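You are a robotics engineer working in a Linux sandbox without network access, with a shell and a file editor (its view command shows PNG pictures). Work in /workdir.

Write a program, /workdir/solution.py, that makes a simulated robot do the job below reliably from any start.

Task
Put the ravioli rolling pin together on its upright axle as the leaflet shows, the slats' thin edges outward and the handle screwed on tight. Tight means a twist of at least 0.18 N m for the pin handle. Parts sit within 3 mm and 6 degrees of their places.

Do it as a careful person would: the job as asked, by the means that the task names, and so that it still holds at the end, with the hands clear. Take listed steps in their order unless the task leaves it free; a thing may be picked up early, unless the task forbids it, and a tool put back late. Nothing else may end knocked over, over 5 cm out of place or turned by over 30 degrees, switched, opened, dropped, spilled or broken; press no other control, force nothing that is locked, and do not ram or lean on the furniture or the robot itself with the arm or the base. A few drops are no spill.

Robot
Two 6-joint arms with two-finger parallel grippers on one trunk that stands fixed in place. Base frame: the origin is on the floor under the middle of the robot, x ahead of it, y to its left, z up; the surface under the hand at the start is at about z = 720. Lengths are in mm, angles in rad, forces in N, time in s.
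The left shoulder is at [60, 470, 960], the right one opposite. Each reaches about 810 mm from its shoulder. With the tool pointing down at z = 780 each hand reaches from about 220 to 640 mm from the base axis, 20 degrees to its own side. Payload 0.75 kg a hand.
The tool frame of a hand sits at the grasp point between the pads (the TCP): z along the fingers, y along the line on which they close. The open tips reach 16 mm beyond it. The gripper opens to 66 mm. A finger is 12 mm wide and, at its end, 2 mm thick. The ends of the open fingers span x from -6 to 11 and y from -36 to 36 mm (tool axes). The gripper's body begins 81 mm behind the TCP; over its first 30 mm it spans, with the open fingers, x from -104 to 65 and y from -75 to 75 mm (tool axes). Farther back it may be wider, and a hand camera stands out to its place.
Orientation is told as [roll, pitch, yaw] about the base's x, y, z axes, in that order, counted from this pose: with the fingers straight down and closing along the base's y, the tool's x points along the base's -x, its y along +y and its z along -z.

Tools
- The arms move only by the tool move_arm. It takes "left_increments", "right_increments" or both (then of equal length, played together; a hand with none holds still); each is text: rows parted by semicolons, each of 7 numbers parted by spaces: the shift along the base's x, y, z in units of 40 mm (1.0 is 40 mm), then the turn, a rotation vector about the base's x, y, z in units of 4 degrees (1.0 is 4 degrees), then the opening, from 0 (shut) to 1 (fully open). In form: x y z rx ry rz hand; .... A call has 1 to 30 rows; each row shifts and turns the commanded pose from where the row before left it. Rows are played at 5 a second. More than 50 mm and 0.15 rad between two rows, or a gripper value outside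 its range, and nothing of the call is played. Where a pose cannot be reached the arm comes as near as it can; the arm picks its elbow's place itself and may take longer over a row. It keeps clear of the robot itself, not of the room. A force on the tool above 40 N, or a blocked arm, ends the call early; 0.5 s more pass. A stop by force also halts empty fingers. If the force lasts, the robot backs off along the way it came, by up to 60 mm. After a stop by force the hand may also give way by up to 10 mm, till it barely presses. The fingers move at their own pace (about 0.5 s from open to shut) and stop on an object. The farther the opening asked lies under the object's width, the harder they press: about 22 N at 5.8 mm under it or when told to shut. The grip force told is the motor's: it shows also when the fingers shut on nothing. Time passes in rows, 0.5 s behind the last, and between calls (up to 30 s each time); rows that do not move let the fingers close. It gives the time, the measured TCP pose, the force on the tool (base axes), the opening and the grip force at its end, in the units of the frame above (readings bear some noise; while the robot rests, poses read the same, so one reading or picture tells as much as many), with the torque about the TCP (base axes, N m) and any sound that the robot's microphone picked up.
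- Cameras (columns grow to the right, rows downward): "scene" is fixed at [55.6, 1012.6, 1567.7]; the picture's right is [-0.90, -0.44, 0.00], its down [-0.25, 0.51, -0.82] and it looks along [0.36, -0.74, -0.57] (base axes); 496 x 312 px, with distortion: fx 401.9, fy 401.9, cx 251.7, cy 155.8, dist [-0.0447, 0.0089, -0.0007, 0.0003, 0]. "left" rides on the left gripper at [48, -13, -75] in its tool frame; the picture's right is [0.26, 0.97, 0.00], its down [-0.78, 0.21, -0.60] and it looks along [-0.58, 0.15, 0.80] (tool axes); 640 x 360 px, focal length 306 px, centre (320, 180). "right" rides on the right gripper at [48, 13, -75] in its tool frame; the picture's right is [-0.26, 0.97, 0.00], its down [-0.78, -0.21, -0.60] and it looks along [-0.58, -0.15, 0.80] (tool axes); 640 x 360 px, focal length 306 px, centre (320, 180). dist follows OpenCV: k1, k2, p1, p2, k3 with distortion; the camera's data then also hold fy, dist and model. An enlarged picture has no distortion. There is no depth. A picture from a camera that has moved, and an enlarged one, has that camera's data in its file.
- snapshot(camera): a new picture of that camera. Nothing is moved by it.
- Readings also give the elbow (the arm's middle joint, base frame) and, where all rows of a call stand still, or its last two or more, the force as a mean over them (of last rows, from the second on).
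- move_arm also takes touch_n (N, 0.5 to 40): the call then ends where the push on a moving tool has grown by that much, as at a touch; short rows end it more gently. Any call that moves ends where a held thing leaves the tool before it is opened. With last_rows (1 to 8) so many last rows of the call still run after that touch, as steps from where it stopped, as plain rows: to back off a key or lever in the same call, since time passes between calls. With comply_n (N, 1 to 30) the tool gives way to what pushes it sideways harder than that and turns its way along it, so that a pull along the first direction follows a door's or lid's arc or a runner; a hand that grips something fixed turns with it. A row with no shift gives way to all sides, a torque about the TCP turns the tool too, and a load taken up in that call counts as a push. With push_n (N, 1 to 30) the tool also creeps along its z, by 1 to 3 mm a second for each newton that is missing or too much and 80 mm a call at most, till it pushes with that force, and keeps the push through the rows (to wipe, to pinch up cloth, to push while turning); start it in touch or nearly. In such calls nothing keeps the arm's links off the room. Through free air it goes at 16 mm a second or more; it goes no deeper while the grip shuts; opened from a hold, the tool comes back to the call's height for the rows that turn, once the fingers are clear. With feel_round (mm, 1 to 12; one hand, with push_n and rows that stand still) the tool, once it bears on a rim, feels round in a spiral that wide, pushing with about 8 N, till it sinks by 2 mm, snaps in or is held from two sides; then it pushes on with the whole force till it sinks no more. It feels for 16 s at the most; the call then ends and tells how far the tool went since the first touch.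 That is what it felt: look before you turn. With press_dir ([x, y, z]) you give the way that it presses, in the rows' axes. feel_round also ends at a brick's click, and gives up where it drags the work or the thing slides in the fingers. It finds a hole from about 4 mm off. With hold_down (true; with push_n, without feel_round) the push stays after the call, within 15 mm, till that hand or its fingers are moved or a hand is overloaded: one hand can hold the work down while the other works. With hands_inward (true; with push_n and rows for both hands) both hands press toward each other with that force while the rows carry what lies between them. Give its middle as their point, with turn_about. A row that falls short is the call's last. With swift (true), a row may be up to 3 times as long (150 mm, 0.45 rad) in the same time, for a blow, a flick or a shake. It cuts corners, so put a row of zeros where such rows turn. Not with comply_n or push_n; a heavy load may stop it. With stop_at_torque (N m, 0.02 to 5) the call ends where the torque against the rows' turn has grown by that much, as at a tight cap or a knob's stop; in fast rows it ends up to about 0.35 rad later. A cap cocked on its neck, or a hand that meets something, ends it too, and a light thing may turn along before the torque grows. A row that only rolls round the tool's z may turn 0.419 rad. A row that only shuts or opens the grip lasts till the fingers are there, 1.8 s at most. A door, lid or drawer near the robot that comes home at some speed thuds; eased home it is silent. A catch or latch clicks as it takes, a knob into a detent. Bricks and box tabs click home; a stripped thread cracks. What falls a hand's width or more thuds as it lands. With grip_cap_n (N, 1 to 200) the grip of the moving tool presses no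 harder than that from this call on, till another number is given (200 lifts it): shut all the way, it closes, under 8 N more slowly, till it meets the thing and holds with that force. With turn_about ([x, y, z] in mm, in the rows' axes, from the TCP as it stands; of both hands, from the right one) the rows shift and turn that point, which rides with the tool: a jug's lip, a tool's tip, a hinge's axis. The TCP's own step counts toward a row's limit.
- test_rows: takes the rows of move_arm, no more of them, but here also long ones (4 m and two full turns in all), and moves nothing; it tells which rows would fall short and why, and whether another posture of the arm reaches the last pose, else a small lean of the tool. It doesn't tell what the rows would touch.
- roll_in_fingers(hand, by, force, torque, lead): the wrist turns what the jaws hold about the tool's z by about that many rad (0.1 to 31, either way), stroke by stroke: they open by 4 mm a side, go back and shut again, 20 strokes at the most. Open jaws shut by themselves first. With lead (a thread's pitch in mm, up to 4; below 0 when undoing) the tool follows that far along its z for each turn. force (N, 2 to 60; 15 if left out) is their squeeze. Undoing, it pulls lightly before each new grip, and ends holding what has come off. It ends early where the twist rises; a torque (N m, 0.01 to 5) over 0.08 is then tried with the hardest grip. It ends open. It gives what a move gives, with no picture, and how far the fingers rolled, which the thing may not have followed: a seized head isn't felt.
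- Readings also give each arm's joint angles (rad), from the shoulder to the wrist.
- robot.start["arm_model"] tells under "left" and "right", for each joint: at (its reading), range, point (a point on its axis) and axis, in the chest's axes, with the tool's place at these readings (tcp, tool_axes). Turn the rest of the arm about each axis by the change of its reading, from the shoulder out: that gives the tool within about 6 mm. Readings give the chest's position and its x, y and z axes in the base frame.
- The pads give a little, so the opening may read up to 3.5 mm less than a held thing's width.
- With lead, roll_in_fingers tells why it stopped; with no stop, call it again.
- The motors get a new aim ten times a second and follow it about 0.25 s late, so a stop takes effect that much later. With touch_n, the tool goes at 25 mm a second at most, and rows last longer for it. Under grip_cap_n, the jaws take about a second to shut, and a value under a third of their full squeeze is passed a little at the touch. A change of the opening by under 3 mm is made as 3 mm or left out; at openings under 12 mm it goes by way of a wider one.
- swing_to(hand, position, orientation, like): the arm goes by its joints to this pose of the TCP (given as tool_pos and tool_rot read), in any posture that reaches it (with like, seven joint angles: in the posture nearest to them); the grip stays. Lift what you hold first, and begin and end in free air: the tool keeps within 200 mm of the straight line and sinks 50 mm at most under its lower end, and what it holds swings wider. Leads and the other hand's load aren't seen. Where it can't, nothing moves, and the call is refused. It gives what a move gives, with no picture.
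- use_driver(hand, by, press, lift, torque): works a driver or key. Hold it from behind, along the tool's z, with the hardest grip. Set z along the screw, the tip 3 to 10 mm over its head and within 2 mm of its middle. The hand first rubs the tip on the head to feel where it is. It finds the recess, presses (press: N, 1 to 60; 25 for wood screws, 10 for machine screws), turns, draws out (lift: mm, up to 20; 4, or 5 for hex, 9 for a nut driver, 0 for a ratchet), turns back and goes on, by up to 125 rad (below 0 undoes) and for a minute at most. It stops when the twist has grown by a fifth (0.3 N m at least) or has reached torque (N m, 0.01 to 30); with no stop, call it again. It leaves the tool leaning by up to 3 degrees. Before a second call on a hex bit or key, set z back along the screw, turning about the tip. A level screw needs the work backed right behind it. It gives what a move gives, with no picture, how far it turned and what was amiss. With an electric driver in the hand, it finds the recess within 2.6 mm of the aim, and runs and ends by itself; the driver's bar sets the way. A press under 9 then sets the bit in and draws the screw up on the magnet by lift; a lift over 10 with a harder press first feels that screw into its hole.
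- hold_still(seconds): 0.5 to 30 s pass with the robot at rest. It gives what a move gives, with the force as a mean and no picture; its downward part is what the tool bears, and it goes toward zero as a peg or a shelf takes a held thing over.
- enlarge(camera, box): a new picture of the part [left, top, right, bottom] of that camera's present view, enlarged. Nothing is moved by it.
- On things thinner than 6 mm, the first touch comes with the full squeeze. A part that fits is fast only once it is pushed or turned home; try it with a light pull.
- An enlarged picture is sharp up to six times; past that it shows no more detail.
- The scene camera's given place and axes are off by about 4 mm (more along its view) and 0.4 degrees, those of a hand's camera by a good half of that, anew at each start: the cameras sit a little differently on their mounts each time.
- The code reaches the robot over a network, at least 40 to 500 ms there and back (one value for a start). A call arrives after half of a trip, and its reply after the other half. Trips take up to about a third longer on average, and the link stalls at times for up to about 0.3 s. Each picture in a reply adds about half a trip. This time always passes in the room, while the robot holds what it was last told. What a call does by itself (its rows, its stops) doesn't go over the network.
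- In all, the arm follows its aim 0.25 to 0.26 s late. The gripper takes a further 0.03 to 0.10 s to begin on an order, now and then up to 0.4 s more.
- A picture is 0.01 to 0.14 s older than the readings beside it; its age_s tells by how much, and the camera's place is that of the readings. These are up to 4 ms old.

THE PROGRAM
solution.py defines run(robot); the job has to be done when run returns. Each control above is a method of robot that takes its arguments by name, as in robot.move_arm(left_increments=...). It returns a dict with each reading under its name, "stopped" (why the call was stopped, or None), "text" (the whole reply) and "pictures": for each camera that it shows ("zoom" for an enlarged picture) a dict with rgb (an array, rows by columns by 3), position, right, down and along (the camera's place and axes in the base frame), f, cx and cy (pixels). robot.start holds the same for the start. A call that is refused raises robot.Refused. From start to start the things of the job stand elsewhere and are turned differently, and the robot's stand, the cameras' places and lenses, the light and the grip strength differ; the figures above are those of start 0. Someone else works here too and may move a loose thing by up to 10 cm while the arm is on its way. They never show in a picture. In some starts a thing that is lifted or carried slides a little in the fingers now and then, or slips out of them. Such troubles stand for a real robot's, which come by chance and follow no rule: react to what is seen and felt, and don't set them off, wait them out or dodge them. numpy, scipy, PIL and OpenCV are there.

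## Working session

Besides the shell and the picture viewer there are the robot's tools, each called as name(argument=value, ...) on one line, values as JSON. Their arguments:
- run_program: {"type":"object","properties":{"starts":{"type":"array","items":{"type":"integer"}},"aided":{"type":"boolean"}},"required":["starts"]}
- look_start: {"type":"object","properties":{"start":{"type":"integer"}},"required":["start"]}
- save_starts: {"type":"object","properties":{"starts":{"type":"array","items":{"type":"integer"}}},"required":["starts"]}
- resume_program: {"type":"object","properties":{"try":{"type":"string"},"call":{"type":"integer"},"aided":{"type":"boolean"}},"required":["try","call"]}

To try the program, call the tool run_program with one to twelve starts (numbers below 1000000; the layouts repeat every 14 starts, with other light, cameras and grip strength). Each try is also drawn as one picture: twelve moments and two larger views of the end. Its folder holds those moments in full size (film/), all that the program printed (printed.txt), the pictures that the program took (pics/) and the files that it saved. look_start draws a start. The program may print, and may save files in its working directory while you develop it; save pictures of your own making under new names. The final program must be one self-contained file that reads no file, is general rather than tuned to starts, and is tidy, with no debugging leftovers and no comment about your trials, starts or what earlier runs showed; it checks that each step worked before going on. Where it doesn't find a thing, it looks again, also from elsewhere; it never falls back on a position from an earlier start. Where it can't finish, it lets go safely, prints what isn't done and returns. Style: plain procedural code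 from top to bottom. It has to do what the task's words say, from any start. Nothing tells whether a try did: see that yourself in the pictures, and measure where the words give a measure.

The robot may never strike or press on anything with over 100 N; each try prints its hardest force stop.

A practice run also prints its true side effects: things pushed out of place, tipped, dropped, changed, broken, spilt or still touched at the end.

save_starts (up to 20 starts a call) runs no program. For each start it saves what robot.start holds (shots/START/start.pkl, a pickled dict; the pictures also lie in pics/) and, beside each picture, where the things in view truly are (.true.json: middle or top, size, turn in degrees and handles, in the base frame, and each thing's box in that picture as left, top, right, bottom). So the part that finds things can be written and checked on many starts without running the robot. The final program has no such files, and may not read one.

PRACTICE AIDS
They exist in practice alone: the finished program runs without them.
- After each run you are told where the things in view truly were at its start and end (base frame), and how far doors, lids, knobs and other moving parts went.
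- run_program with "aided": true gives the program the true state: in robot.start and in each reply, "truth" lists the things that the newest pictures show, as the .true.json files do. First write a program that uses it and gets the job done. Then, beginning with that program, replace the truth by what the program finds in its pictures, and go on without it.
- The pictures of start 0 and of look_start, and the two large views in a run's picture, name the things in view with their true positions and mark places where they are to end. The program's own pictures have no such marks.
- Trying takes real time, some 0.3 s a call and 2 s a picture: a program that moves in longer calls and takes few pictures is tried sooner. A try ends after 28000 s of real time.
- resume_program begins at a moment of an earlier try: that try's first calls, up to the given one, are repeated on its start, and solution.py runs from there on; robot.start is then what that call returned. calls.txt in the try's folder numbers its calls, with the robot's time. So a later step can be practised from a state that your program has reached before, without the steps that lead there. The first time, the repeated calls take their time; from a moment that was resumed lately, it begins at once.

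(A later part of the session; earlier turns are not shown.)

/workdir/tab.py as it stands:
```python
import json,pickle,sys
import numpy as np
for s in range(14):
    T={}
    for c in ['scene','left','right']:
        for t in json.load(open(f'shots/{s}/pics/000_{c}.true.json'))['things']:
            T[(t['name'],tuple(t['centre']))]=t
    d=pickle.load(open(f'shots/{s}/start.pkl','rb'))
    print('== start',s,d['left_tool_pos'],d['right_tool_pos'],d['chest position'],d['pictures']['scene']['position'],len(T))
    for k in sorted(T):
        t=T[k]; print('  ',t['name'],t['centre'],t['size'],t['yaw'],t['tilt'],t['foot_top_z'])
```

```bash
cd /workdir && cat dev/p8_work.py dev/p9_run.py dev/wrap.py dev/lib.py dev/x1.py dev/t14.py
```

```text
# ---------------------------------------------------------------- picking and placing

PAD = np.array([2.0, 0.0, 11.5])
FINGER_CORNERS = np.array([(x, y, 16) for x in (-1.8, 9) for y in (-33, 33)])
WIDTHS = {"disc": 58, "collar": 58, "sleeve": 28, "handle": 26, "slat": 14}
OPENINGS = {"disc": OPEN, "collar": OPEN, "sleeve": 52, "handle": 52, "slat": 34}
HALF_LENGTHS = {"disc": 4, "collar": 4, "sleeve": 20, "handle": 40, "slat": 76}
AXLE_TOP = 270
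HOVER = 50 * UP


def axle_pose():
    return things_of("axle")[0]["frame"]


def grips(thing):
    """Tool poses at which the jaws could take a thing from the table."""
    frame, kind = thing["frame"], thing["kind"]
    if abs(frame[2, 2]) > 0.7:
        point, azimuths = frame[:3, 3] + (kind == "sleeve") * 5 * UP, np.radians(np.arange(0, 360, 7.5))
        leans = (45, 35, 20) if kind == "sleeve" else (40, 30, 15)
    else:
        point = carry(frame, [0, 0, 8 * (kind == "handle")])
        azimuths, leans = np.arctan2(frame[1, 2], frame[0, 2]) + np.array([0, np.pi]), (1, 10, 20, 30, 40)
    for azimuth, lean, camera_above in itertools.product(azimuths, np.radians(leans), (True, False)):
        tool = pose(point, tool_axes(azimuth, lean, camera_above)) @ pose(-PAD)
        yield shifted(tool, UP * max(0, TABLE + 1.2 - carry(tool, FINGER_CORNERS)[:, 2].min()))


def comfort(hand, path):
    """From 0 to 1: how well joint angles keep off their limits and off a straight wrist."""
    return np.clip(min(joint_room(hand, path).min() / 0.3, (abs(path[:, 4]).min() - 0.12) / 0.3, (1.85 - abs(path[:, 4]).max()) / 0.2), 0, 1)


def best_line(hand, start, end, count=4):
    """The easiest joint angles along a straight way of the tool, with their comfort."""
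    best = (0, None)
    for joints in postures(hand, start):
        if joint_room(hand, joints) > 0.05:
            path = follow(hand, joints, [nudge(start, share * offset(start, end)) for share in np.linspace(0, 1, count)])
            if len(path) == count and comfort(hand, path) > best[0]:
                best = (comfort(hand, path), path)
    return best


def rate_approach(hand, thing, tool):
    """How good a way from above to a tool pose at a thing is (0 for none), and the joint angles above."""
    ease, path = best_line(hand, shifted(tool, HOVER), tool)
    if ease == 0:
        return 0, None
    room = clearance(hand, path, OPENINGS[thing["kind"]], [thing] + things_of("holder") * (thing["kind"] == "slat"))
    spare = clearance(hand, path, OPENINGS[thing["kind"]] + 12, [thing]).min()
    return (room.min() > 0.3 and room[0] > 12) * (ease + 0.5 * (spare > 0.3)), path[0]


def seats(kind, height):
    """All poses in the axle's axes at which a part is in its place."""
    flips = [np.eye(3)] + [turn(0, np.pi)] * (kind != "handle")
    yaws = np.radians(np.arange(0, 360, 90 if kind == "disc" else 7.5))
    return [pose([0, 0, height], turn(2, yaw) @ flip) for yaw in yaws for flip in flips]


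def rate_seat(hand, thing, seat, held, known):
    """How good the way down the axle is for a part held like that: rating, joint angles above, and drop left."""
    tool = axle_pose() @ seat @ inverse(held)
    key = tuple(np.round(tool[:3, :3].ravel() * 25))
    if key not in known:
        known[key] = (0, None, 0)
        lift = AXLE_TOP + 20 + HALF_LENGTHS[thing["kind"]] - seat[2, 3]
        ease, path = best_line(hand, shifted(tool, lift * UP), tool, 12) if tool[2, 2] < 0.4 else (0, None)
        if ease > 0:
            room = np.minimum.accumulate(clearance(hand, path, OPENINGS[thing["kind"]], [thing]))
            drop = lift * min(1, (room < 1).sum() / 11)
            if drop < max(lift - 70, 1):
                known[key] = (ease + 0.6 * (tool[2, 0] > 0) + 0.5 * (1 - drop / 150) + 0.01 * min(room[-1], 15), path[0], drop)
    return known[key]


def best_seat(hand, thing, height, held, known):
    options = [(*rate_seat(hand, thing, seat, held, known), seat) for seat in seats(thing["kind"], height)]
    return max(options, key=lambda option: option[0])


def plan_pick(hand, thing, height=None):
    """The best grip on a thing, for its place at a height of the axle if given: rating, grip, joint angles above."""
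    best, known = (0, None, None), {}
    for tool in grips(thing):
        rating, joints = rate_approach(hand, thing, tool)
        if rating > 0 and height is None:
            rating += 0.5 * (tool[2, 0] > 0) - 0.3 * tool[2, 2]
        elif rating > 0:
            placing = best_seat(hand, thing, height, inverse(tool) @ thing["frame"], known)[0]
            rating = (placing > 0) * (rating + 1.5 * placing)
        if rating > best[0]:
            best = (rating, inverse(thing["frame"]) @ tool, joints)
    return best


def grasp(robot, hand, thing):
    """Shut the fingers on a thing, which centres it between them."""
    set_fingers(robot, hand, 0)
    set_fingers(robot, hand, 0)
    say("gap", thing["kind"], ARMS[hand]["gap"], robot.last[hand + "_grasp_force"])
    if not -5.5 < ARMS[hand]["gap"] - WIDTHS[thing["kind"]] < 2.5:
        set_fingers(robot, hand, OPENINGS[thing["kind"]])
        raise Trouble("the fingers did not get hold of the %s" % thing["kind"])
    held = inverse(tool_pose(hand)) @ thing_pose(thing)
    held[1, 3] = 0
    put(thing, tool_pose(hand) @ held, doubts(1.0, 0.04), hand)
    thing.update(state="held", width=WIDTHS[thing["kind"]])


def see_load(robot, hand, thing, eye, point=(0, 0, 0), radius=None):
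    """Find how a thing lies in the fingers, also after a slide."""
    view = take_picture(robot, eye, carry(thing_pose(thing), point), radius or max(HALF_LENGTHS[thing["kind"]] + 8, 34))
    for shift, angle in ((0, 0), (2, 0.06), (6, 0.2)):
        loosen(thing, doubts(shift, angle))
        if observe(eye, view, thing):
            return view
    raise Trouble("the %s is not to be seen in the fingers" % thing["kind"])


def pick(robot, hand, thing, grip, above):
    travel(robot, hand, above)
    set_fingers(robot, hand, OPEN)
    look(robot, hand)
    if thing["missed"]:
        forget(thing)
        look(robot, hand)
        raise Trouble("the %s is not where it was" % thing["kind"])
    if OPENINGS[thing["kind"]] < OPEN:
        set_fingers(robot, hand, OPENINGS[thing["kind"]])
    for lift in (14, 0):
        glide(robot, hand, shifted(thing["frame"] @ grip, (lift + 2) * UP))
        settle(robot, hand, shifted(thing["frame"] @ grip, (lift + 1) * UP), 1.5)
        if look_closely(robot, hand, carry(thing["frame"] @ grip, PAD), 36, [thing]) == [False]:
            glide(robot, hand, shifted(tool_pose(hand), HOVER))
            forget(thing)
            raise Trouble("the %s is not where it was" % thing["kind"])
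    settle(robot, hand, thing["frame"] @ grip, 0.9)
    try:
        grasp(robot, hand, thing)
    finally:
        glide(robot, hand, shifted(tool_pose(hand), HOVER))


def back_off(robot, hand, distance=55):
    """Draw the fingers back and up, by the freest straight way."""
    tool, options = tool_pose(hand), []
    level = unit(tool[:3, 2] * [1, 1, 0])
    for direction in (-tool[:3, 2], unit(UP - level), UP, -level, unit(0.4 * UP - level)):
        tools = straight(tool, shifted(tool, distance * direction), 8)
        path = follow(hand, true_joints(hand), tools)
        if len(path) == len(tools):
            options.append((np.minimum(clearance(hand, path), 20).sum(), tools))
    if options:
        trace(robot, hand, max(options, key=lambda option: option[0])[1])


def let_go(robot, hand, thing, frame, doubt, follows, state):
    relax(robot, hand)
    put(thing, frame, doubt, follows=follows)
    thing["state"] = state
    set_fingers(robot, hand, OPENINGS[thing["kind"]])


def put_down(robot, hand, thing):
    """Set a held thing on a free spot of the table that both arms reach."""
    see_load(robot, hand, thing, hand)
    _, height, axes, _ = min((rest for rest in RESTS if rest[0] == thing["kind"]),
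                             key=lambda rest: abs(abs(rest[2][2, 2]) - abs(thing_pose(thing)[2, 2])))
    options = []
    for x, y in DICE.uniform([300, -120], [470, 200], (60, 2)):
        room = min(np.hypot(*(thing_pose(other)[:2, 3] - [x, y])) - 45 * (other["state"] != "loose") for other in THINGS if other is not thing)
        options.append((min(room, 110) - 0.2 * np.hypot(x - 380, y - 60), x, y))
    for _, x, y in sorted(options, reverse=True):
        frames = [pose([x, y, TABLE + height], turn(2, yaw) @ axes @ flip) for yaw in np.radians(np.arange(0, 360, 15))
                  for flip in (np.eye(3), turn(2, np.pi / 2), turn(2, np.pi), turn(2, -np.pi / 2))[:1]]
        rating, above, frame = max(((*rate_approach(hand, thing, shifted(frame @ inverse(thing["frame"]), UP)), frame) for frame in frames),
                                   key=lambda option: option[0])
        if rating > 0.8:
            break
    else:
        raise Trouble("no free spot for the %s" % thing["kind"])
    travel(robot, hand, above)
    look(robot, hand)
    see_load(robot, hand, thing, hand)
    glide(robot, hand, shifted(frame @ inverse(thing["frame"]), 6 * UP))
    glide(robot, hand, shifted(frame @ inverse(thing["frame"]), -4 * UP), 4, touching=True)
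    say("touch", thing_pose(thing)[2, 3] - frame[2, 3])
    frame[:2, 3] = thing_pose(thing)[:2, 3]
    let_go(robot, hand, thing, frame, table_doubt(frame, 2, 0.05), None, "loose")
    glide(robot, hand, shifted(tool_pose(hand), HOVER))
    look(robot, hand)


def fetch(robot, kind, height):
    """Get a part of this kind into the left hand, held so that it can go to its place."""
    for _ in range(6):
        if LOST or not things_of(kind, "loose"):
            survey(robot)
        park(robot, "right")
        loose = things_of(kind, "loose")
        if not loose:
            raise Trouble("no %s is to be found" % kind)
        (rating, grip, above), thing = max(((plan_pick("left", thing, height), thing) for thing in loose), key=lambda option: option[0][0])
        say("direct", kind, float(rating), thing["frame"][:3, 3])
        if rating > 0:
            pick(robot, "left", thing, grip, above)
            return thing
        (rating, grip, above), hand, thing = max(((plan_pick(hand, thing), hand, thing) for thing in loose for hand in HANDS),
                                                 key=lambda option: option[0][0])
        if rating == 0:
            raise Trouble("no hand can reach the %s" % kind)
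        park(robot, other_hand(hand))
        pick(robot, hand, thing, grip, above)
        put_down(robot, hand, thing)
        park(robot, hand)
    raise Trouble("the %s can't be taken as needed" % kind)


def thread_on(robot, thing, height):
    """Lower a held disc, sleeve or collar down the axle to its height."""
    axle, half = things_of("axle")[0], HALF_LENGTHS[thing["kind"]]
    see_load(robot, "left", thing, "left")
    rating, above, drop, seat = best_seat("left", thing, height, thing["frame"], {})
    say("seat", float(rating), float(drop), above)
    if rating == 0:
        raise Trouble("the %s lies wrong in the fingers" % thing["kind"])

    def tool_at(level):
        return axle_pose() @ shifted(seat, (level - height) * UP) @ inverse(thing["frame"])

    start = AXLE_TOP + half + 3
    aside = shifted(tool_at(start + 15), -45 * unit(tool_at(start)[:3, 2] * [1, 1, 0]))
    travel(robot, "left", nearest_posture("left", aside, above))
    look_closely(robot, "left", carry(axle_pose(), [0, 0, 240]), 45, [axle])
    for _ in range(4):
        glide(robot, "left", tool_at(start + 8))
        for _ in range(4):
            settle(robot, "left", tool_at(start), 0.7, thing["frame"][:3, 3])
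            loosen(thing, doubts(0.3, 0.01))
            observe("left", see_load(robot, "left", thing, "left"), axle)
            if distance_to("left", tool_at(start), thing["frame"][:3, 3]) < 0.9:
                break
        for level in (max(height + drop, 228 + half - 10), height + drop):
            glide(robot, "left", tool_at(level - 3), 5, touching=True)
            miss = offset(tool_at(level - 3) @ thing["frame"], thing_pose(thing))
            say("lower", level, miss[:3], np.degrees(miss[3:]), robot.last["left_force"])
            if abs(miss[2]) > 9:
                break
        else:
            let_go(robot, "left", thing, axle_pose() @ seat, doubts([0.3, 0.3, 0.5], [0.01, 0.01, 0.02]), thing_motion(axle), "placed")
            back_off(robot, "left")
            look(robot, "left")
            return
    raise Trouble("the %s won't go down the axle" % thing["kind"])


STACK = [("disc", 100), ("sleeve", 124), ("disc", 148), ("sleeve", 172), ("disc", 196), ("sleeve", 220), ("disc", 244)]


def get_ready(robot):
    set_up_arms(robot.start)
    for hand in HANDS:
        view = take_picture(robot, hand)
        observe_fingers(hand, view)
        observe_all(hand, view)
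        discover(hand, view)
    for hand in HANDS:
        park(robot, hand)
    survey(robot, 6)
    for hand in HANDS[::-1]:
        park(robot, hand)
    say(missing_kinds(), against_truth())
    mark("surveyed")


def recover(robot):
    """After a trouble: get the hands into free air and empty."""
    for hand in HANDS:
        if load_of(hand):
            glide(robot, hand, shifted(tool_pose(hand), 20 * UP))
            put_down(robot, hand, load_of(hand))
        elif clearance(hand, true_joints(hand)) < 20:
            back_off(robot, hand)


def persist(robot, step, *arguments):
    """Do a step, and begin it anew where it meets trouble."""
    for _ in range(5):
        try:
            return step(robot, *arguments)
        except Trouble as trouble:
            say("TROUBLE", trouble)
            recover(robot)
    return step(robot, *arguments)


def stack(robot, kind, height):
    thread_on(robot, fetch(robot, kind, height), height)
    say(against_truth())
    mark("h%d" % height)


def run(robot):
    get_ready(robot)
    for kind, height in STACK:
        persist(robot, stack, kind, height)


# ---------------------------------------------------------------- development harness
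import pickle, time, sys, traceback
np.set_printoptions(precision=1, suppress=True, linewidth=200)
KIND={'notched disc':'disc','spacer sleeve':'sleeve','long slat':'slat','end collar':'collar','pin handle':'handle','pin axle':'axle','slat holder':'holder'}
class Rec:
    def __init__(s,robot): s.r=robot; s.start=robot.start; s.Refused=robot.Refused; s.log=[]; s.n=0; s.t=0; s.truth=[]
    def __getattr__(s,n):
        def f(**k):
            s.n+=1
            try: r=getattr(s.r,n)(**k)
            except s.Refused as e:
                say('REFUSED',n,str(e)[:150]); raise
            s.t=r.get('t',s.t); s.truth=r.get('truth') or s.truth; s.last=r
            if r.get('stopped'): say('STOPPED',n,r['stopped'])
            if 't' in r:
                extra=[l for l in r['text'].split('\n') if l.strip() and l.split(':')[0] not in r]
                if extra: say('TEXT',n,' | '.join(extra)[:300])
            s.log.append((s.n,n,k,{a:b for a,b in r.items() if a not in('pictures','text')}))
            return r
        return f
REC=[None]; LINES=[]; VIEWS=[]
def say(*a):
    LINES.append('[%d %.0fs] '%(REC[0].n,REC[0].t)+' '.join('%.2f'%x if isinstance(x,float) else str(x) for x in a))
def state(): return dict(THINGS=THINGS,FILTER=FILTER,ARMS=ARMS,start=REC[0].start,n=REC[0].n)
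def mark(name):
    say('MARK',name); pickle.dump(state(),open('state_%s.pkl'%name,'wb'))
def restore(path):
    d=pickle.load(open(path,'rb')); THINGS[:]=d['THINGS']; FILTER.update(d['FILTER']); ARMS.update(d['ARMS']); REC[0].start=d['start']; REC[0].n=d['n']
def against_truth():
    o=[]
    for t in REC[0].truth:
        k=KIND.get(t['name']); c=np.array(t['centre'],float)
        if k is None or not things_of(k): continue
        if k in('axle','holder'): c[2]=720
        e=min((thing_pose(x)[:3,3]-c for x in things_of(k)),key=np.linalg.norm); o.append('%s%s'%(k[:3],e.round().astype(int).tolist()))
    return ' '.join(o).replace(', ',',')
_take_picture=take_picture
def take_picture(robot,hand,point=None,radius=0):
    v=_take_picture(robot,hand,point,radius); flush_view()
    pic=dict(list(REC[0].last['pictures'].values())[0]); pic['rgb']=cv2.imencode('.jpg',np.ascontiguousarray(pic['rgb']),[1,96,cv2.IMWRITE_JPEG_SAMPLING_FACTOR,cv2.IMWRITE_JPEG_SAMPLING_FACTOR_444])[1]
    st=dict(state(),start=None,pic=pic,hand=hand)
    VIEWS.append((REC[0].n,hand,v,pickle.dumps(st))); return v
def flush_view():
    while VIEWS:
        n,hand,v,st=VIEWS.pop()
        im=(255*np.clip(v['rgb'],0,1)**.7).astype('uint8')
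        for shape,frame,col in v.get('drawn',[]):
            p=outline(v,shape,frame,v.get('blockers',()),count=300)[0]
            for u in project(v,carry(frame,p)): cv2.circle(im,(int(round(u[0]*16)),int(round(u[1]*16))),6,col,-1,cv2.LINE_AA,4)
        cv2.putText(im,'%d %s'%(n,hand),(5,18),0,.6,(255,255,0),1)
        cv2.imwrite('v%04d.jpg'%n,im[...,::-1]); open('v%04d.pkl'%n,'wb').write(st)
_observe=observe; _fit_shape=fit_shape; LASTFIT=[None]
def fit_shape(*a,**k):
    LASTFIT[0]=_fit_shape(*a,**k); return LASTFIT[0]
def observe(hand,view,thing,*a,**k):
    g=seen_from(hand,thing)[0]; r=_observe(hand,view,thing,*a,**k); f=LASTFIT[0]
    if r is not None:
        view.setdefault('drawn',[]).append((SHAPES[thing['kind']],seen_from(hand,thing)[0],(0,255,0) if r else (255,0,0)))
        d=offset(g,f['frame'])
        if view['f']>320 or not r or thing['hand']: say('  obs',hand[0],thing['kind'],thing['state'],r,'share',float(f['share']),f['count'],d[:3],np.degrees(d[3:]))
    return r
_settle=settle
def settle(robot,hand,goal,within,point=(0,0,10)):
    n=REC[0].n; d=distance_to(hand,goal,point); _settle(robot,hand,goal,within,point); say('  settle',d,'->',distance_to(hand,goal,point),'in',REC[0].n-n)
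_run=run
def run(robot):
    robot=REC[0]=Rec(robot); t0=time.process_time()
    try: (dev_run if 'dev_run' in globals() else _run)(robot)
    except Exception: say(traceback.format_exc())
    flush_view(); say('cpu',time.process_time()-t0)
    pickle.dump(robot.log,open('log.pkl','wb')); open('say.txt','w').write('\n'.join(LINES)+'\n'); print(*LINES[-3:],sep='\n')
import glob as _g
for _f in sorted(_g.glob('/workdir/dev/p[0-9]_*.py'))+['/workdir/dev/viz.py']: exec(compile(open(_f).read(),_f,'exec'))
def say(*a): print(*a)
def mark(n): pass
def at(run,n):
    """restore the state at picture n of a run; gives hand, view"""
    d=sorted(glob.glob('/workdir/runs/%s*'%run))[-1]; st=pickle.load(open(d+'/v%04d.pkl'%n,'rb'))
    THINGS[:]=st['THINGS']; FILTER.update(st['FILTER']); ARMS.update(st['ARMS'])
    if 'pic' in st: p=dict(st['pic'],rgb=cv2.imdecode(st['pic']['rgb'],1)); h=st['hand']
    else:
        f=sorted(glob.glob(d+'/pics/*.png'))[sorted(glob.glob(d+'/v*.pkl')).index(d+'/v%04d.pkl'%n)]; p=load(f); h=min(HANDS,key=lambda h:np.linalg.norm(camera_pose(h)[:3,3]-p['position']))
    v=prepare(p); v['grey']=ARMS[h]['grey']; return h,v
def fit_params(make,p0,sd,items,rounds=(10,6,4,3,3),show=True):
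    """items: (view, frame, spread, blockers)"""
    from scipy.spatial import cKDTree
    p=np.array(p0,float); frames=[it[1] for it in items]; n=len(p)
    for reach in rounds:
        sh=make(p); shs=[make(p+.05*e) for e in np.eye(n)]
        H=np.zeros((n+6*len(items),)*2); g=np.zeros(len(H)); H[:n,:n]=np.diag(1/np.square(sd)); g[:n]=(p0-p)/np.square(sd); rms=[]
        for k,(v,f0,sp,bl) in enumerate(items):
            f=frames[k]; P,A,R=outline(v,sh,f,bl,600); u,N=edge_normals(v,f,P,A)
            pl,stg=edge_candidates(dict(v,grey=-1),u,N,R,reach); sup=stg/(1+(pl/(.5*reach))**2); j=sup.argmax(1); m=pl[np.arange(len(j)),j]; w=sup.max(1)/(1+(m/(.35*reach))**2)
            J=np.zeros((len(P),len(H))); J[:,n+6*k:n+6*k+6]=np.einsum('ni,nij->nj',N,pixel_slopes(v,f,P))
            e0=sh['edges']; d=e0[:,1]-e0[:,0]; t=np.clip(np.einsum('nej,ej->ne',P[:,None]-e0[:,0],d)/(d*d).sum(1),0,1)
            i=np.linalg.norm(P[:,None]-e0[:,0]-t[...,None]*d,axis=2).argmin(1); t=t[np.arange(len(i)),i][:,None]
            for a,s2 in enumerate(shs):
                e=s2['edges']
                if len(e)==len(e0): J[:,a]=np.einsum('ij,ij->i',project(v,carry(f,e[i,0]*(1-t)+e[i,1]*t))-u,N)/.05
            w=w*.3; H+=J.T@(w[:,None]*J); g+=J.T@(w*m); s=slice(n+6*k,n+6*k+6); H[s,s]+=np.linalg.inv(sp); g[s]+=np.linalg.solve(sp,offset(f,f0)); rms.append(np.median(abs(m)))
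        x=np.linalg.solve(H,g); p=p+x[:n]; frames=[nudge(f,x[n+6*k:n+6*k+6]) for k,f in enumerate(frames)]
    print(p,'\n sd',np.sqrt(np.diag(np.linalg.inv(H))[:n]),'\n',np.array(rms))
    if show: mont([draw(it[0],[(make(p),f,(0,255,0))],gamma=.55) for it,f in zip(items,frames)],'pics/m.png',2,640)
    return p,frames
def item(run,n,pick,extra=.3):
    h,v=at(run,n); t=pick(); g,S=seen_from(h,t); return v,g,S@FILTER['cov']@S.T+doubts(extra,.002),blockers_for(h,t)
def dev_run(robot):
    restore('/workdir/runs/009_start0/state_surveyed.pkl')
    ax=things_of('axle')[0]; P=lambda z: carry(ax['frame'],[0,0,z])
    park(robot,'left')
    for heading,tilt in ((0.8,1.5),(0.0,1.4),(1.2,0.9)):
        go_to_see(robot,'right',P(230),170,heading,tilt); look(robot,'right')
        take_picture(robot,'right',P(255),22)
        go_to_see(robot,'right',P(80),220,heading,tilt,60); look(robot,'right')
        take_picture(robot,'right',P(55),65)
    h=things_of('handle')[0]
    park(robot,'right')
    for heading,tilt in ((0,0),(np.pi,1.0),(-np.pi/2,.8),(0,.8)):
        go_to_see(robot,'left',h['frame'][:3,3],170,heading,tilt,50); look(robot,'left'); take_picture(robot,'left',h['frame'][:3,3],45)
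    for t,tilt in ((things_of('collar')[0],.3),(things_of('sleeve')[1],.9)):
        go_to_see(robot,'left',t['frame'][:3,3],170,-.6,tilt,50); look(robot,'left'); take_picture(robot,'left',t['frame'][:3,3],34)
    say(against_truth())
exec(open('/workdir/dev/lib.py').read())
run,a,b=sys.argv[1],int(sys.argv[2]),int(sys.argv[3]); h=sys.argv[4] if len(sys.argv)>4 else 'left'
d=sorted(glob.glob('/workdir/runs/%s*'%run))[-1]
at(run,int(sorted(glob.glob(d+'/v*.pkl'))[0][-8:-4])); log=pickle.load(open(d+'/log.pkl','rb')); C=None
f=lambda x:' '.join('%6.1f'%v for v in x)
for n,name,k,r in log:
    if name=='swing_to' and k['hand']==h: c=np.delete(k['like'],2); C=forward(h,c)[0]; c0=c
    elif name=='move_arm' and h+'_increments' in k and C is not None:
        for row in k[h+'_increments'].split(';'):
            x=np.array(row.split(),float); C=pose(C[:3,3]+40*x[:3],Rotation.from_rotvec(np.radians(4*x[3:6])).as_matrix()@C[:3,:3])
        c0=c; c=nearest_posture(h,C,c)
    else: continue
    q0=ARMS[h]['joints']; take_in(r); q=ARMS[h]['joints']
    if a<=n<=b: print(n,'dc',f((c-c0)*1e3),'| dq',f((q-q0)*1e3),'| lead',f((c-q)*1e3))
```

View /workdir/start0/pics/000_scene.png

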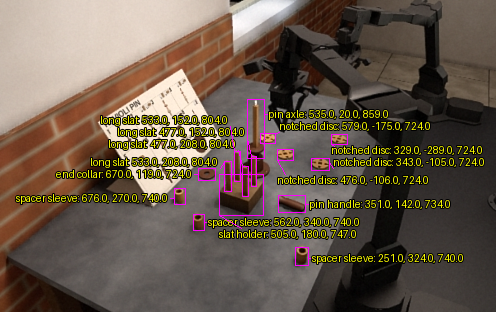

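```bash
cd /workdir && ls pics runs/012_start0 | head -60 | tr '\n' ' '; python3 tab.py; tail -30 runs/012_start0/printed.txt; tail -5 runs/012_start0/calls.txt; ls runs/012_start0/film
```

```text
pics: m.png m2.png  runs/012_start0: calls.txt film film.png log.pkl pics printed.txt say.txt solution.py state_h100.pkl state_h124.pkl state_h148.pkl state_h172.pkl state_h196.pkl state_h220.pkl state_h244.pkl state_surveyed.pkl v0001.jpg v0001.pkl v0002.jpg v0002.pkl v0007.jpg v0007.pkl v0009.jpg v0009.pkl v0011.jpg v0011.pkl v0013.jpg v0013.pkl v0015.jpg v0015.pkl v0019.jpg v0019.pkl v0026.jpg v0026.pkl v0027.jpg v0027.pkl v0033.jpg v0033.pkl v0041.jpg v0041.pkl v0044.jpg v0044.pkl v0047.jpg v0047.pkl v0051.jpg v0051.pkl v0058.jpg v0058.pkl v0068.jpg v0068.pkl v0077.jpg v0077.pkl v0086.jpg v0086.pkl v0095.jpg == start 0 [342.1, 241.9, 1085.0] [283.0, -53.8, 1060.7] [0.0, -0.1, 960.0] [  55.6 1012.6 1567.7] 15
   end collar [670.0, 119.0, 724.0] [58.0, 58.0, 8.0] 34.0 0 [720.0, 728.0]
   long slat [477.0, 152.0, 804.0] [14.0, 11.0, 152.0] -180.0 0 [728.0, 879.0]
   long slat [477.0, 208.0, 804.0] [14.0, 11.0, 152.0] -180.0 0 [728.0, 879.0]
   long slat [533.0, 152.0, 804.0] [14.0, 11.0, 152.0] -180.0 0 [728.0, 879.0]
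   long slat [533.0, 208.0, 804.0] [14.0, 11.0, 152.0] -180.0 0 [728.0, 879.0]
   notched disc [329.0, -289.0, 724.0] [58.0, 58.0, 8.0] -2.0 0 [720.0, 728.0]
   notched disc [343.0, -105.0, 724.0] [58.0, 58.0, 8.0] 101.0 0 [720.0, 728.0]
   notched disc [476.0, -106.0, 724.0] [58.0, 58.0, 8.0] -47.0 0 [720.0, 728.0]
   notched disc [579.0, -175.0, 724.0] [58.0, 58.0, 8.0] 169.0 0 [720.0, 728.0]
   pin axle [535.0, 20.0, 859.0] [58.0, 58.0, 262.0] -90.0 0 [728.0, 990.0]
   pin handle [351.0, 142.0, 734.0] [30.0, 30.0, 80.0] 177.0 92 [718.0, 750.0]
   slat holder [505.0, 180.0, 747.0] [100.0, 100.0, 55.0] -90.0 0 [720.0, 775.0]
   spacer sleeve [251.0, 324.0, 740.0] [28.0, 28.0, 40.0] 158.0 0 [720.0, 760.0]
   spacer sleeve [562.0, 340.0, 740.0] [28.0, 28.0, 40.0] -32.0 0 [720.0, 760.0]
   spacer sleeve [676.0, 270.0, 740.0] [28.0, 28.0, 40.0] 97.0 0 [720.0, 760.0]
== start 1 [293.6, 198.8, 1109.0] [287.6, -10.8, 1065.7] [-0.2, 0.1, 959.9] [ 198.6  835.1 1431. ] 15
   end collar [540.0, 390.0, 724.0] [58.0, 58.0, 8.0] -14.0 0 [720.0, 728.0]
   long slat [484.0, 139.0, 804.0] [14.0, 11.0, 152.0] 179.0 0 [728.0, 879.0]
   long slat [485.0, 195.0, 804.0] [14.0, 11.0, 152.0] 179.0 0 [728.0, 879.0]
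   long slat [540.0, 139.0, 804.0] [14.0, 11.0, 152.0] 179.0 0 [728.0, 879.0]
   long slat [541.0, 195.0, 804.0] [14.0, 11.0, 152.0] 179.0 0 [728.0, 879.0]
   notched disc [289.0, -7.0, 724.0] [58.0, 58.0, 8.0] 142.0 0 [720.0, 728.0]
   notched disc [391.0, 98.0, 724.0] [58.0, 58.0, 8.0] 46.0 0 [720.0, 728.0]
   notched disc [448.0, -110.0, 724.0] [58.0, 58.0, 8.0] 158.0 0 [720.0, 728.0]
   notched disc [555.0, -200.0, 724.0] [58.0, 58.0, 8.0] 17.0 0 [720.0, 728.0]
   pin axle [535.0, 20.0, 859.0] [58.0, 58.0, 262.0] -90.0 0 [728.0, 990.0]
   pin handle [471.0, 291.0, 734.0] [30.0, 30.0, 80.0] 139.0 92 [718.0, 750.0]
   slat holder [512.0, 167.0, 747.0] [100.0, 100.0, 55.0] -91.0 0 [720.0, 775.0]
   spacer sleeve [337.0, 176.0, 740.0] [28.0, 28.0, 40.0] -109.0 0 [720.0, 760.0]
   spacer sleeve [343.0, 391.0, 740.0] [28.0, 28.0, 40.0] -31.0 0 [720.0, 760.0]
   spacer sleeve [628.0, 177.0, 740.0] [28.0, 28.0, 40.0] 146.0 0 [720.0, 760.0]
== start 2 [342.9, 331.4, 1050.2] [349.1, -42.9, 1021.9] [0.0, -0.0, 959.9] [-239.7  918.5 2295.2] 14
   end collar [509.0, 409.0, 724.0] [58.0, 58.0, 8.0] 148.0 0 [720.0, 728.0]
   long slat [435.0, 246.0, 804.0] [14.0, 11.0, 152.0] 165.0 0 [728.0, 879.0]
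   long slat [450.0, 300.0, 804.0] [14.0, 11.0, 152.0] 165.0 0 [728.0, 879.0]
   long slat [504.0, 285.0, 804.0] [14.0, 11.0, 152.0] 165.0 0 [728.0, 879.0]
   notched disc [359.0, 43.0, 724.0] [58.0, 58.0, 8.0] 146.0 0 [720.0, 728.0]
   notched disc [365.0, -265.0, 724.0] [58.0, 58.0, 8.0] -75.0 0 [720.0, 728.0]
   notched disc [496.0, -71.0, 724.0] [58.0, 58.0, 8.0] 28.0 0 [720.0, 728.0]
   notched disc [627.0, 264.0, 724.0] [58.0, 58.0, 8.0] -132.0 0 [720.0, 728.0]
   pin axle [535.0, 70.0, 859.0] [58.0, 58.0, 262.0] -90.0 0 [728.0, 990.0]
   pin handle [368.0, 493.0, 734.0] [30.0, 30.0, 80.0] -169.0 92 [718.0, 750.0]
   slat holder [470.0, 265.0, 747.0] [100.0, 100.0, 55.0] -105.0 0 [720.0, 775.0]
   spacer sleeve [357.0, 135.0, 740.0] [28.0, 28.0, 40.0] -157.0 0 [720.0, 760.0]
   spacer sleeve [587.0, 435.0, 740.0] [28.0, 28.0, 40.0] -13.0 0 [720.0, 760.0]
   spacer sleeve [614.0, 169.0, 740.0] [28.0, 28.0, 40.0] 51.0 0 [720.0, 760.0]
== start 3 [365.3, 203.5, 1024.2] [344.0, -74.5, 1022.9] [0.1, 0.1, 960.1] [ -10.6  821.5 1413.9] 15
   end collar [498.0, 461.0, 724.0] [58.0, 58.0, 8.0] 133.0 0 [720.0, 728.0]
   long slat [527.0, 166.0, 804.0] [14.0, 11.0, 152.0] 159.0 0 [728.0, 879.0]
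   long slat [546.0, 218.0, 804.0] [14.0, 11.0, 152.0] 159.0 0 [728.0, 879.0]
   long slat [579.0, 146.0, 804.0] [14.0, 11.0, 152.0] 159.0 0 [728.0, 879.0]
   long slat [599.0, 199.0, 804.0] [14.0, 11.0, 152.0] 159.0 0 [728.0, 879.0]
   notched disc [316.0, 22.0, 724.0] [58.0, 58.0, 8.0] 140.0 0 [720.0, 728.0]
   notched disc [385.0, -330.0, 724.0] [58.0, 58.0, 8.0] -64.0 0 [720.0, 728.0]
   notched disc [495.0, -99.0, 724.0] [58.0, 58.0, 8.0] 27.0 0 [720.0, 728.0]
   notched disc [509.0, -194.0, 724.0] [58.0, 58.0, 8.0] 99.0 0 [720.0, 728.0]
   pin axle [535.0, 20.0, 859.0] [58.0, 58.0, 262.0] -90.0 0 [728.0, 990.0]
   pin handle [613.0, 349.0, 734.0] [30.0, 30.0, 80.0] -43.0 92 [718.0, 750.0]
   slat holder [563.0, 182.0, 747.0] [100.0, 100.0, 55.0] -111.0 0 [720.0, 775.0]
   spacer sleeve [311.0, 215.0, 740.0] [28.0, 28.0, 40.0] 178.0 0 [720.0, 760.0]
   spacer sleeve [434.0, 199.0, 740.0] [28.0, 28.0, 40.0] 72.0 0 [720.0, 760.0]
   spacer sleeve [468.0, 148.0, 740.0] [28.0, 28.0, 40.0] -7.0 0 [720.0, 760.0]
== start 4 [380.9, 332.5, 1084.2] [349.9, -37.6, 1022.1] [0.1, -0.0, 959.9] [ 478.1 -653.8 1462.1] 15
   end collar [411.0, -8.0, 724.0] [58.0, 58.0, 8.0] -1.0 0 [720.0, 728.0]
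   long slat [504.0, 219.0, 804.0] [14.0, 11.0, 152.0] -172.0 0 [728.0, 879.0]
   long slat [512.0, 164.0, 804.0] [14.0, 11.0, 152.0] -172.0 0 [728.0, 879.0]
   long slat [559.0, 227.0, 804.0] [14.0, 11.0, 152.0] -172.0 0 [728.0, 879.0]
   long slat [568.0, 172.0, 804.0] [14.0, 11.0, 152.0] -172.0 0 [728.0, 879.0]
   notched disc [306.0, -89.0, 724.0] [58.0, 58.0, 8.0] 80.0 0 [720.0, 728.0]
   notched disc [378.0, 134.0, 724.0] [58.0, 58.0, 8.0] -108.0 0 [720.0, 728.0]
   notched disc [401.0, -200.0, 724.0] [58.0, 58.0, 8.0] 162.0 0 [720.0, 728.0]
   notched disc [533.0, -130.0, 724.0] [58.0, 58.0, 8.0] -179.0 0 [720.0, 728.0]
   pin axle [535.0, 20.0, 859.0] [58.0, 58.0, 262.0] -90.0 0 [728.0, 990.0]
   pin handle [294.0, 305.0, 734.0] [30.0, 30.0, 80.0] -14.0 92 [718.0, 750.0]
   slat holder [536.0, 196.0, 747.0] [100.0, 100.0, 55.0] -82.0 0 [720.0, 775.0]
   spacer sleeve [261.0, 213.0, 740.0] [28.0, 28.0, 40.0] 9.0 0 [720.0, 760.0]
   spacer sleeve [455.0, 332.0, 740.0] [28.0, 28.0, 40.0] 3.0 0 [720.0, 760.0]
   spacer sleeve [612.0, 372.0, 740.0] [28.0, 28.0, 40.0] 21.0 0 [720.0, 760.0]
== start 5 [296.0, 195.2, 1126.4] [277.9, -78.2, 1084.2] [-0.1, -0.0, 959.9] [  69.3 1045.9 1717.5] 15
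   end collar [506.0, 339.0, 724.0] [58.0, 58.0, 8.0] 118.0 0 [720.0, 728.0]
   long slat [455.0, 134.0, 804.0] [14.0, 11.0, 152.0] 170.0 0 [728.0, 879.0]
   long slat [465.0, 189.0, 804.0] [14.0, 11.0, 152.0] 170.0 0 [728.0, 879.0]
   long slat [511.0, 124.0, 804.0] [14.0, 11.0, 152.0] 170.0 0 [728.0, 879.0]
   long slat [520.0, 180.0, 804.0] [14.0, 11.0, 152.0] 170.0 0 [728.0, 879.0]
   notched disc [309.0, -32.0, 724.0] [58.0, 58.0, 8.0] 175.0 0 [720.0, 728.0]
   notched disc [421.0, -16.0, 724.0] [58.0, 58.0, 8.0] -26.0 0 [720.0, 728.0]
   notched disc [451.0, -119.0, 724.0] [58.0, 58.0, 8.0] 105.0 0 [720.0, 728.0]
   notched disc [460.0, -269.0, 724.0] [58.0, 58.0, 8.0] -140.0 0 [720.0, 728.0]
   pin axle [535.0, 20.0, 859.0] [58.0, 58.0, 262.0] -90.0 0 [728.0, 990.0]
   pin handle [627.0, 148.0, 734.0] [30.0, 30.0, 80.0] -40.0 92 [718.0, 750.0]
   slat holder [488.0, 157.0, 747.0] [100.0, 100.0, 55.0] -100.0 0 [720.0, 775.0]
   spacer sleeve [315.0, 126.0, 740.0] [28.0, 28.0, 40.0] 166.0 0 [720.0, 760.0]
   spacer sleeve [607.0, 415.0, 740.0] [28.0, 28.0, 40.0] 1.0 0 [720.0, 760.0]
   spacer sleeve [631.0, 328.0, 740.0] [28.0, 28.0, 40.0] 124.0 0 [720.0, 760.0]
== start 6 [325.7, 137.5, 1023.9] [264.1, -117.1, 1067.8] [0.0, 0.2, 960.0] [ 189.3  792.8 1484.7] 15
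   end collar [624.0, 85.0, 724.0] [58.0, 58.0, 8.0] -88.0 0 [720.0, 728.0]
   long slat [453.0, 168.0, 804.0] [14.0, 11.0, 152.0] -171.0 0 [728.0, 879.0]
   long slat [461.0, 113.0, 804.0] [14.0, 11.0, 152.0] -171.0 0 [728.0, 879.0]
   long slat [508.0, 176.0, 804.0] [14.0, 11.0, 152.0] -171.0 0 [728.0, 879.0]
   long slat [517.0, 121.0, 804.0] [14.0, 11.0, 152.0] -171.0 0 [728.0, 879.0]
   notched disc [316.0, -98.0, 724.0] [58.0, 58.0, 8.0] 18.0 0 [720.0, 728.0]
   notched disc [402.0, -17.0, 724.0] [58.0, 58.0, 8.0] -179.0 0 [720.0, 728.0]
   notched disc [527.0, -130.0, 724.0] [58.0, 58.0, 8.0] -49.0 0 [720.0, 728.0]
   notched disc [688.0, -168.0, 724.0] [58.0, 58.0, 8.0] -77.0 0 [720.0, 728.0]
   pin axle [535.0, 20.0, 859.0] [58.0, 58.0, 262.0] -90.0 0 [728.0, 990.0]
   pin handle [322.0, 103.0, 734.0] [30.0, 30.0, 80.0] 95.0 92 [718.0, 750.0]
   slat holder [485.0, 144.0, 747.0] [100.0, 100.0, 55.0] -81.0 0 [720.0, 775.0]
   spacer sleeve [365.0, 204.0, 740.0] [28.0, 28.0, 40.0] -105.0 0 [720.0, 760.0]
   spacer sleeve [605.0, 344.0, 740.0] [28.0, 28.0, 40.0] 46.0 0 [720.0, 760.0]
   spacer sleeve [609.0, 190.0, 740.0] [28.0, 28.0, 40.0] 19.0 0 [720.0, 760.0]
== start 7 [291.0, 749.4, 1015.3] [281.9, -59.1, 1050.1] [-0.1, 0.0, 960.1] [ 256.4 -675.  1478.6] 14
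   end collar [300.0, 213.0, 724.0] [58.0, 58.0, 8.0] -143.0 0 [720.0, 728.0]
   long slat [535.0, 252.0, 804.0] [14.0, 11.0, 152.0] 159.0 0 [728.0, 879.0]
   long slat [555.0, 305.0, 804.0] [14.0, 11.0, 152.0] 159.0 0 [728.0, 879.0]
   long slat [587.0, 232.0, 804.0] [14.0, 11.0, 152.0] 159.0 0 [728.0, 879.0]
   long slat [607.0, 284.0, 804.0] [14.0, 11.0, 152.0] 159.0 0 [728.0, 879.0]
   notched disc [343.0, 64.0, 724.0] [58.0, 58.0, 8.0] -105.0 0 [720.0, 728.0]
   notched disc [345.0, -59.0, 724.0] [58.0, 58.0, 8.0] 104.0 0 [720.0, 728.0]
   notched disc [427.0, -175.0, 724.0] [58.0, 58.0, 8.0] 45.0 0 [720.0, 728.0]
   notched disc [600.0, -309.0, 724.0] [58.0, 58.0, 8.0] -70.0 0 [720.0, 728.0]
   pin axle [535.0, 70.0, 859.0] [58.0, 58.0, 262.0] -90.0 0 [728.0, 990.0]
   pin handle [420.0, 191.0, 734.0] [30.0, 30.0, 80.0] -155.0 92 [718.0, 750.0]
   spacer sleeve [526.0, 444.0, 740.0] [28.0, 28.0, 40.0] 144.0 0 [720.0, 760.0]
   spacer sleeve [560.0, 552.0, 740.0] [28.0, 28.0, 40.0] 6.0 0 [720.0, 760.0]
   spacer sleeve [562.0, 383.0, 740.0] [28.0, 28.0, 40.0] -161.0 0 [720.0, 760.0]
== start 8 [337.1, 247.8, 1066.7] [283.5, -52.6, 1065.9] [0.2, -0.1, 960.1] [ 379.8  896.5 1458.8] 15
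   end collar [628.0, 107.0, 724.0] [58.0, 58.0, 8.0] -32.0 0 [720.0, 728.0]
   long slat [466.0, 168.0, 804.0] [14.0, 11.0, 152.0] 180.0 0 [728.0, 879.0]
   long slat [466.0, 224.0, 804.0] [14.0, 11.0, 152.0] 180.0 0 [728.0, 879.0]
   long slat [522.0, 168.0, 804.0] [14.0, 11.0, 152.0] 180.0 0 [728.0, 879.0]
   long slat [522.0, 224.0, 804.0] [14.0, 11.0, 152.0] 180.0 0 [728.0, 879.0]
   notched disc [363.0, -234.0, 724.0] [58.0, 58.0, 8.0] 46.0 0 [720.0, 728.0]
   notched disc [481.0, -100.0, 724.0] [58.0, 58.0, 8.0] -96.0 0 [720.0, 728.0]
   notched disc [614.0, -311.0, 724.0] [58.0, 58.0, 8.0] 171.0 0 [720.0, 728.0]
   notched disc [628.0, -96.0, 724.0] [58.0, 58.0, 8.0] -81.0 0 [720.0, 728.0]
   pin axle [535.0, 20.0, 859.0] [58.0, 58.0, 262.0] -90.0 0 [728.0, 990.0]
   pin handle [470.0, 477.0, 734.0] [30.0, 30.0, 80.0] -60.0 92 [718.0, 750.0]
   slat holder [494.0, 196.0, 747.0] [100.0, 100.0, 55.0] -90.0 0 [720.0, 775.0]
   spacer sleeve [389.0, 322.0, 740.0] [28.0, 28.0, 40.0] 76.0 0 [720.0, 760.0]
   spacer sleeve [438.0, 105.0, 740.0] [28.0, 28.0, 40.0] -133.0 0 [720.0, 760.0]
   spacer sleeve [501.0, 305.0, 740.0] [28.0, 28.0, 40.0] -69.0 0 [720.0, 760.0]
== start 9 [288.5, 206.0, 1140.2] [338.5, -97.7, 1023.3] [-0.0, -0.1, 959.9] [ 240.2 -746.2 1445.2] 15
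   end collar [392.0, 285.0, 724.0] [58.0, 58.0, 8.0] -15.0 0 [720.0, 728.0]
   long slat [488.0, 161.0, 804.0] [14.0, 11.0, 152.0] 143.0 0 [728.0, 879.0]
   long slat [522.0, 206.0, 804.0] [14.0, 11.0, 152.0] 143.0 0 [728.0, 879.0]
   long slat [533.0, 127.0, 804.0] [14.0, 11.0, 152.0] 143.0 0 [728.0, 879.0]
   long slat [566.0, 172.0, 804.0] [14.0, 11.0, 152.0] 143.0 0 [728.0, 879.0]
   notched disc [365.0, -207.0, 724.0] [58.0, 58.0, 8.0] -65.0 0 [720.0, 728.0]
   notched disc [374.0, -36.0, 724.0] [58.0, 58.0, 8.0] 179.0 0 [720.0, 728.0]
   notched disc [524.0, -314.0, 724.0] [58.0, 58.0, 8.0] -144.0 0 [720.0, 728.0]
   notched disc [578.0, -125.0, 724.0] [58.0, 58.0, 8.0] -97.0 0 [720.0, 728.0]
   pin axle [535.0, 20.0, 859.0] [58.0, 58.0, 262.0] -90.0 0 [728.0, 990.0]
   pin handle [548.0, 281.0, 734.0] [30.0, 30.0, 80.0] 174.0 92 [718.0, 750.0]
   slat holder [527.0, 167.0, 747.0] [100.0, 100.0, 55.0] -127.0 0 [720.0, 775.0]
   spacer sleeve [384.0, 118.0, 740.0] [28.0, 28.0, 40.0] -138.0 0 [720.0, 760.0]
   spacer sleeve [527.0, 366.0, 740.0] [28.0, 28.0, 40.0] 164.0 0 [720.0, 760.0]
   spacer sleeve [645.0, 355.0, 740.0] [28.0, 28.0, 40.0] 0.0 0 [720.0, 760.0]
== start 10 [352.1, 224.5, 1024.4] [278.4, -75.8, 1067.0] [-0.1, 0.1, 960.2] [ -88.4 1093.9 1564.3] 15
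   end collar [634.0, 134.0, 724.0] [58.0, 58.0, 8.0] 116.0 0 [720.0, 728.0]
   long slat [479.0, 174.0, 804.0] [14.0, 11.0, 152.0] 177.0 0 [728.0, 879.0]
   long slat [482.0, 230.0, 804.0] [14.0, 11.0, 152.0] 177.0 0 [728.0, 879.0]
   long slat [535.0, 172.0, 804.0] [14.0, 11.0, 152.0] 177.0 0 [728.0, 879.0]
   long slat [537.0, 228.0, 804.0] [14.0, 11.0, 152.0] 177.0 0 [728.0, 879.0]
   notched disc [349.0, -58.0, 724.0] [58.0, 58.0, 8.0] -156.0 0 [720.0, 728.0]
   notched disc [358.0, 47.0, 724.0] [58.0, 58.0, 8.0] 30.0 0 [720.0, 728.0]
   notched disc [424.0, -239.0, 724.0] [58.0, 58.0, 8.0] -176.0 0 [720.0, 728.0]
   notched disc [634.0, -252.0, 724.0] [58.0, 58.0, 8.0] -37.0 0 [720.0, 728.0]
   pin axle [535.0, 20.0, 859.0] [58.0, 58.0, 262.0] -90.0 0 [728.0, 990.0]
   pin handle [561.0, 368.0, 734.0] [30.0, 30.0, 80.0] -153.0 92 [718.0, 750.0]
   slat holder [508.0, 201.0, 747.0] [100.0, 100.0, 55.0] -93.0 0 [720.0, 775.0]
   spacer sleeve [386.0, 254.0, 740.0] [28.0, 28.0, 40.0] -43.0 0 [720.0, 760.0]
   spacer sleeve [475.0, 341.0, 740.0] [28.0, 28.0, 40.0] 27.0 0 [720.0, 760.0]
   spacer sleeve [617.0, 459.0, 740.0] [28.0, 28.0, 40.0] 77.0 0 [720.0, 760.0]
== start 11 [349.3, 231.2, 1075.8] [286.2, -32.8, 1065.1] [-0.0, 0.1, 960.1] [ 216.2 -554.5 1550. ] 15
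   end collar [631.0, 376.0, 724.0] [58.0, 58.0, 8.0] -34.0 0 [720.0, 728.0]
   long slat [477.0, 202.0, 804.0] [14.0, 11.0, 152.0] 180.0 0 [728.0, 879.0]
   long slat [477.0, 258.0, 804.0] [14.0, 11.0, 152.0] 180.0 0 [728.0, 879.0]
   long slat [533.0, 202.0, 804.0] [14.0, 11.0, 152.0] 180.0 0 [728.0, 879.0]
   long slat [533.0, 258.0, 804.0] [14.0, 11.0, 152.0] 180.0 0 [728.0, 879.0]
   notched disc [234.0, -153.0, 724.0] [58.0, 58.0, 8.0] -26.0 0 [720.0, 728.0]
   notched disc [392.0, -107.0, 724.0] [58.0, 58.0, 8.0] -36.0 0 [720.0, 728.0]
   notched disc [399.0, 85.0, 724.0] [58.0, 58.0, 8.0] -165.0 0 [720.0, 728.0]
   notched disc [580.0, -34.0, 724.0] [58.0, 58.0, 8.0] 29.0 0 [720.0, 728.0]
   pin axle [535.0, 70.0, 859.0] [58.0, 58.0, 262.0] -90.0 0 [728.0, 990.0]
   pin handle [621.0, 246.0, 734.0] [30.0, 30.0, 80.0] 28.0 92 [718.0, 750.0]
   slat holder [505.0, 230.0, 747.0] [100.0, 100.0, 55.0] -90.0 0 [720.0, 775.0]
   spacer sleeve [412.0, 219.0, 740.0] [28.0, 28.0, 40.0] -86.0 0 [720.0, 760.0]
   spacer sleeve [481.0, 493.0, 740.0] [28.0, 28.0, 40.0] -98.0 0 [720.0, 760.0]
   spacer sleeve [670.0, 127.0, 740.0] [28.0, 28.0, 40.0] 22.0 0 [720.0, 760.0]
== start 12 [304.7, 180.6, 1089.4] [335.0, -110.7, 1023.6] [0.0, -0.1, 960.2] [  61.2  796.2 1448.8] 15
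   end collar [561.0, 361.0, 724.0] [58.0, 58.0, 8.0] 66.0 0 [720.0, 728.0]
   long slat [489.0, 190.0, 804.0] [14.0, 11.0, 152.0] -146.0 0 [728.0, 879.0]
   long slat [520.0, 143.0, 804.0] [14.0, 11.0, 152.0] -146.0 0 [728.0, 879.0]
   long slat [535.0, 221.0, 804.0] [14.0, 11.0, 152.0] -146.0 0 [728.0, 879.0]
   long slat [566.0, 174.0, 804.0] [14.0, 11.0, 152.0] -146.0 0 [728.0, 879.0]
   notched disc [318.0, -147.0, 724.0] [58.0, 58.0, 8.0] 62.0 0 [720.0, 728.0]
   notched disc [348.0, 49.0, 724.0] [58.0, 58.0, 8.0] 86.0 0 [720.0, 728.0]
   notched disc [556.0, -278.0, 724.0] [58.0, 58.0, 8.0] -169.0 0 [720.0, 728.0]
   notched disc [575.0, -115.0, 724.0] [58.0, 58.0, 8.0] 100.0 0 [720.0, 728.0]
   pin axle [535.0, 20.0, 859.0] [58.0, 58.0, 262.0] -90.0 0 [728.0, 990.0]
   pin handle [292.0, 197.0, 734.0] [30.0, 30.0, 80.0] 75.0 92 [718.0, 750.0]
   slat holder [527.0, 182.0, 747.0] [100.0, 100.0, 55.0] -56.0 0 [720.0, 775.0]
   spacer sleeve [405.0, 300.0, 740.0] [28.0, 28.0, 40.0] 12.0 0 [720.0, 760.0]
   spacer sleeve [645.0, 128.0, 740.0] [28.0, 28.0, 40.0] 126.0 0 [720.0, 760.0]
   spacer sleeve [657.0, 283.0, 740.0] [28.0, 28.0, 40.0] 78.0 0 [720.0, 760.0]
== start 13 [347.7, 233.2, 1025.0] [277.9, -78.2, 1060.6] [-0.0, 0.1, 960.0] [ 272.9 -637.2 1481.5] 15
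   end collar [441.0, 298.0, 724.0] [58.0, 58.0, 8.0] -111.0 0 [720.0, 728.0]
   long slat [561.0, 188.0, 804.0] [14.0, 11.0, 152.0] -143.0 0 [728.0, 879.0]
   long slat [595.0, 144.0, 804.0] [14.0, 11.0, 152.0] -143.0 0 [728.0, 879.0]
   long slat [605.0, 222.0, 804.0] [14.0, 11.0, 152.0] -143.0 0 [728.0, 879.0]
   long slat [639.0, 178.0, 804.0] [14.0, 11.0, 152.0] -143.0 0 [728.0, 879.0]
   notched disc [339.0, -44.0, 724.0] [58.0, 58.0, 8.0] -113.0 0 [720.0, 728.0]
   notched disc [436.0, -20.0, 724.0] [58.0, 58.0, 8.0] -173.0 0 [720.0, 728.0]
   notched disc [500.0, -215.0, 724.0] [58.0, 58.0, 8.0] 145.0 0 [720.0, 728.0]
   notched disc [644.0, -230.0, 724.0] [58.0, 58.0, 8.0] -135.0 0 [720.0, 728.0]
   pin axle [535.0, 20.0, 859.0] [58.0, 58.0, 262.0] -90.0 0 [728.0, 990.0]
   pin handle [499.0, 396.0, 734.0] [30.0, 30.0, 80.0] -6.0 92 [718.0, 750.0]
   slat holder [600.0, 183.0, 747.0] [100.0, 100.0, 55.0] -53.0 0 [720.0, 775.0]
   spacer sleeve [464.0, 459.0, 740.0] [28.0, 28.0, 40.0] 21.0 0 [720.0, 760.0]
   spacer sleeve [466.0, 185.0, 740.0] [28.0, 28.0, 40.0] 2.0 0 [720.0, 760.0]
   spacer sleeve [650.0, 440.0, 740.0] [28.0, 28.0, 40.0] 21.0 0 [720.0, 760.0]
[522 869s] dis[0,4,0] sle[0,3,1] dis[-1,3,0] sle[0,3,1] dis[0,3,0] sle[0,3,0] dis[-1,3,0] sla[-1,3,0] sla[-1,3,0] sla[-1,3,0] sla[-1,3,0] col[0,3,0] han[-1,3,0] axl[-1,3,0] hol[-1,3,0]
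[522 869s] MARK h244
[522 869s] cpu 33.93
518 862.6 s move_arm
519 864.0 s move_arm
520 865.9 s move_arm
521 868.7 s move_arm
522 869.2 s snapshot
00_0s.png
01_41s.png
02_77s.png
03_100s.png
04_143s.png
05_208s.png
06_288s.png
07_397s.png
08_548s.png
09_641s.png
10_751s.png
11_870s.png
```

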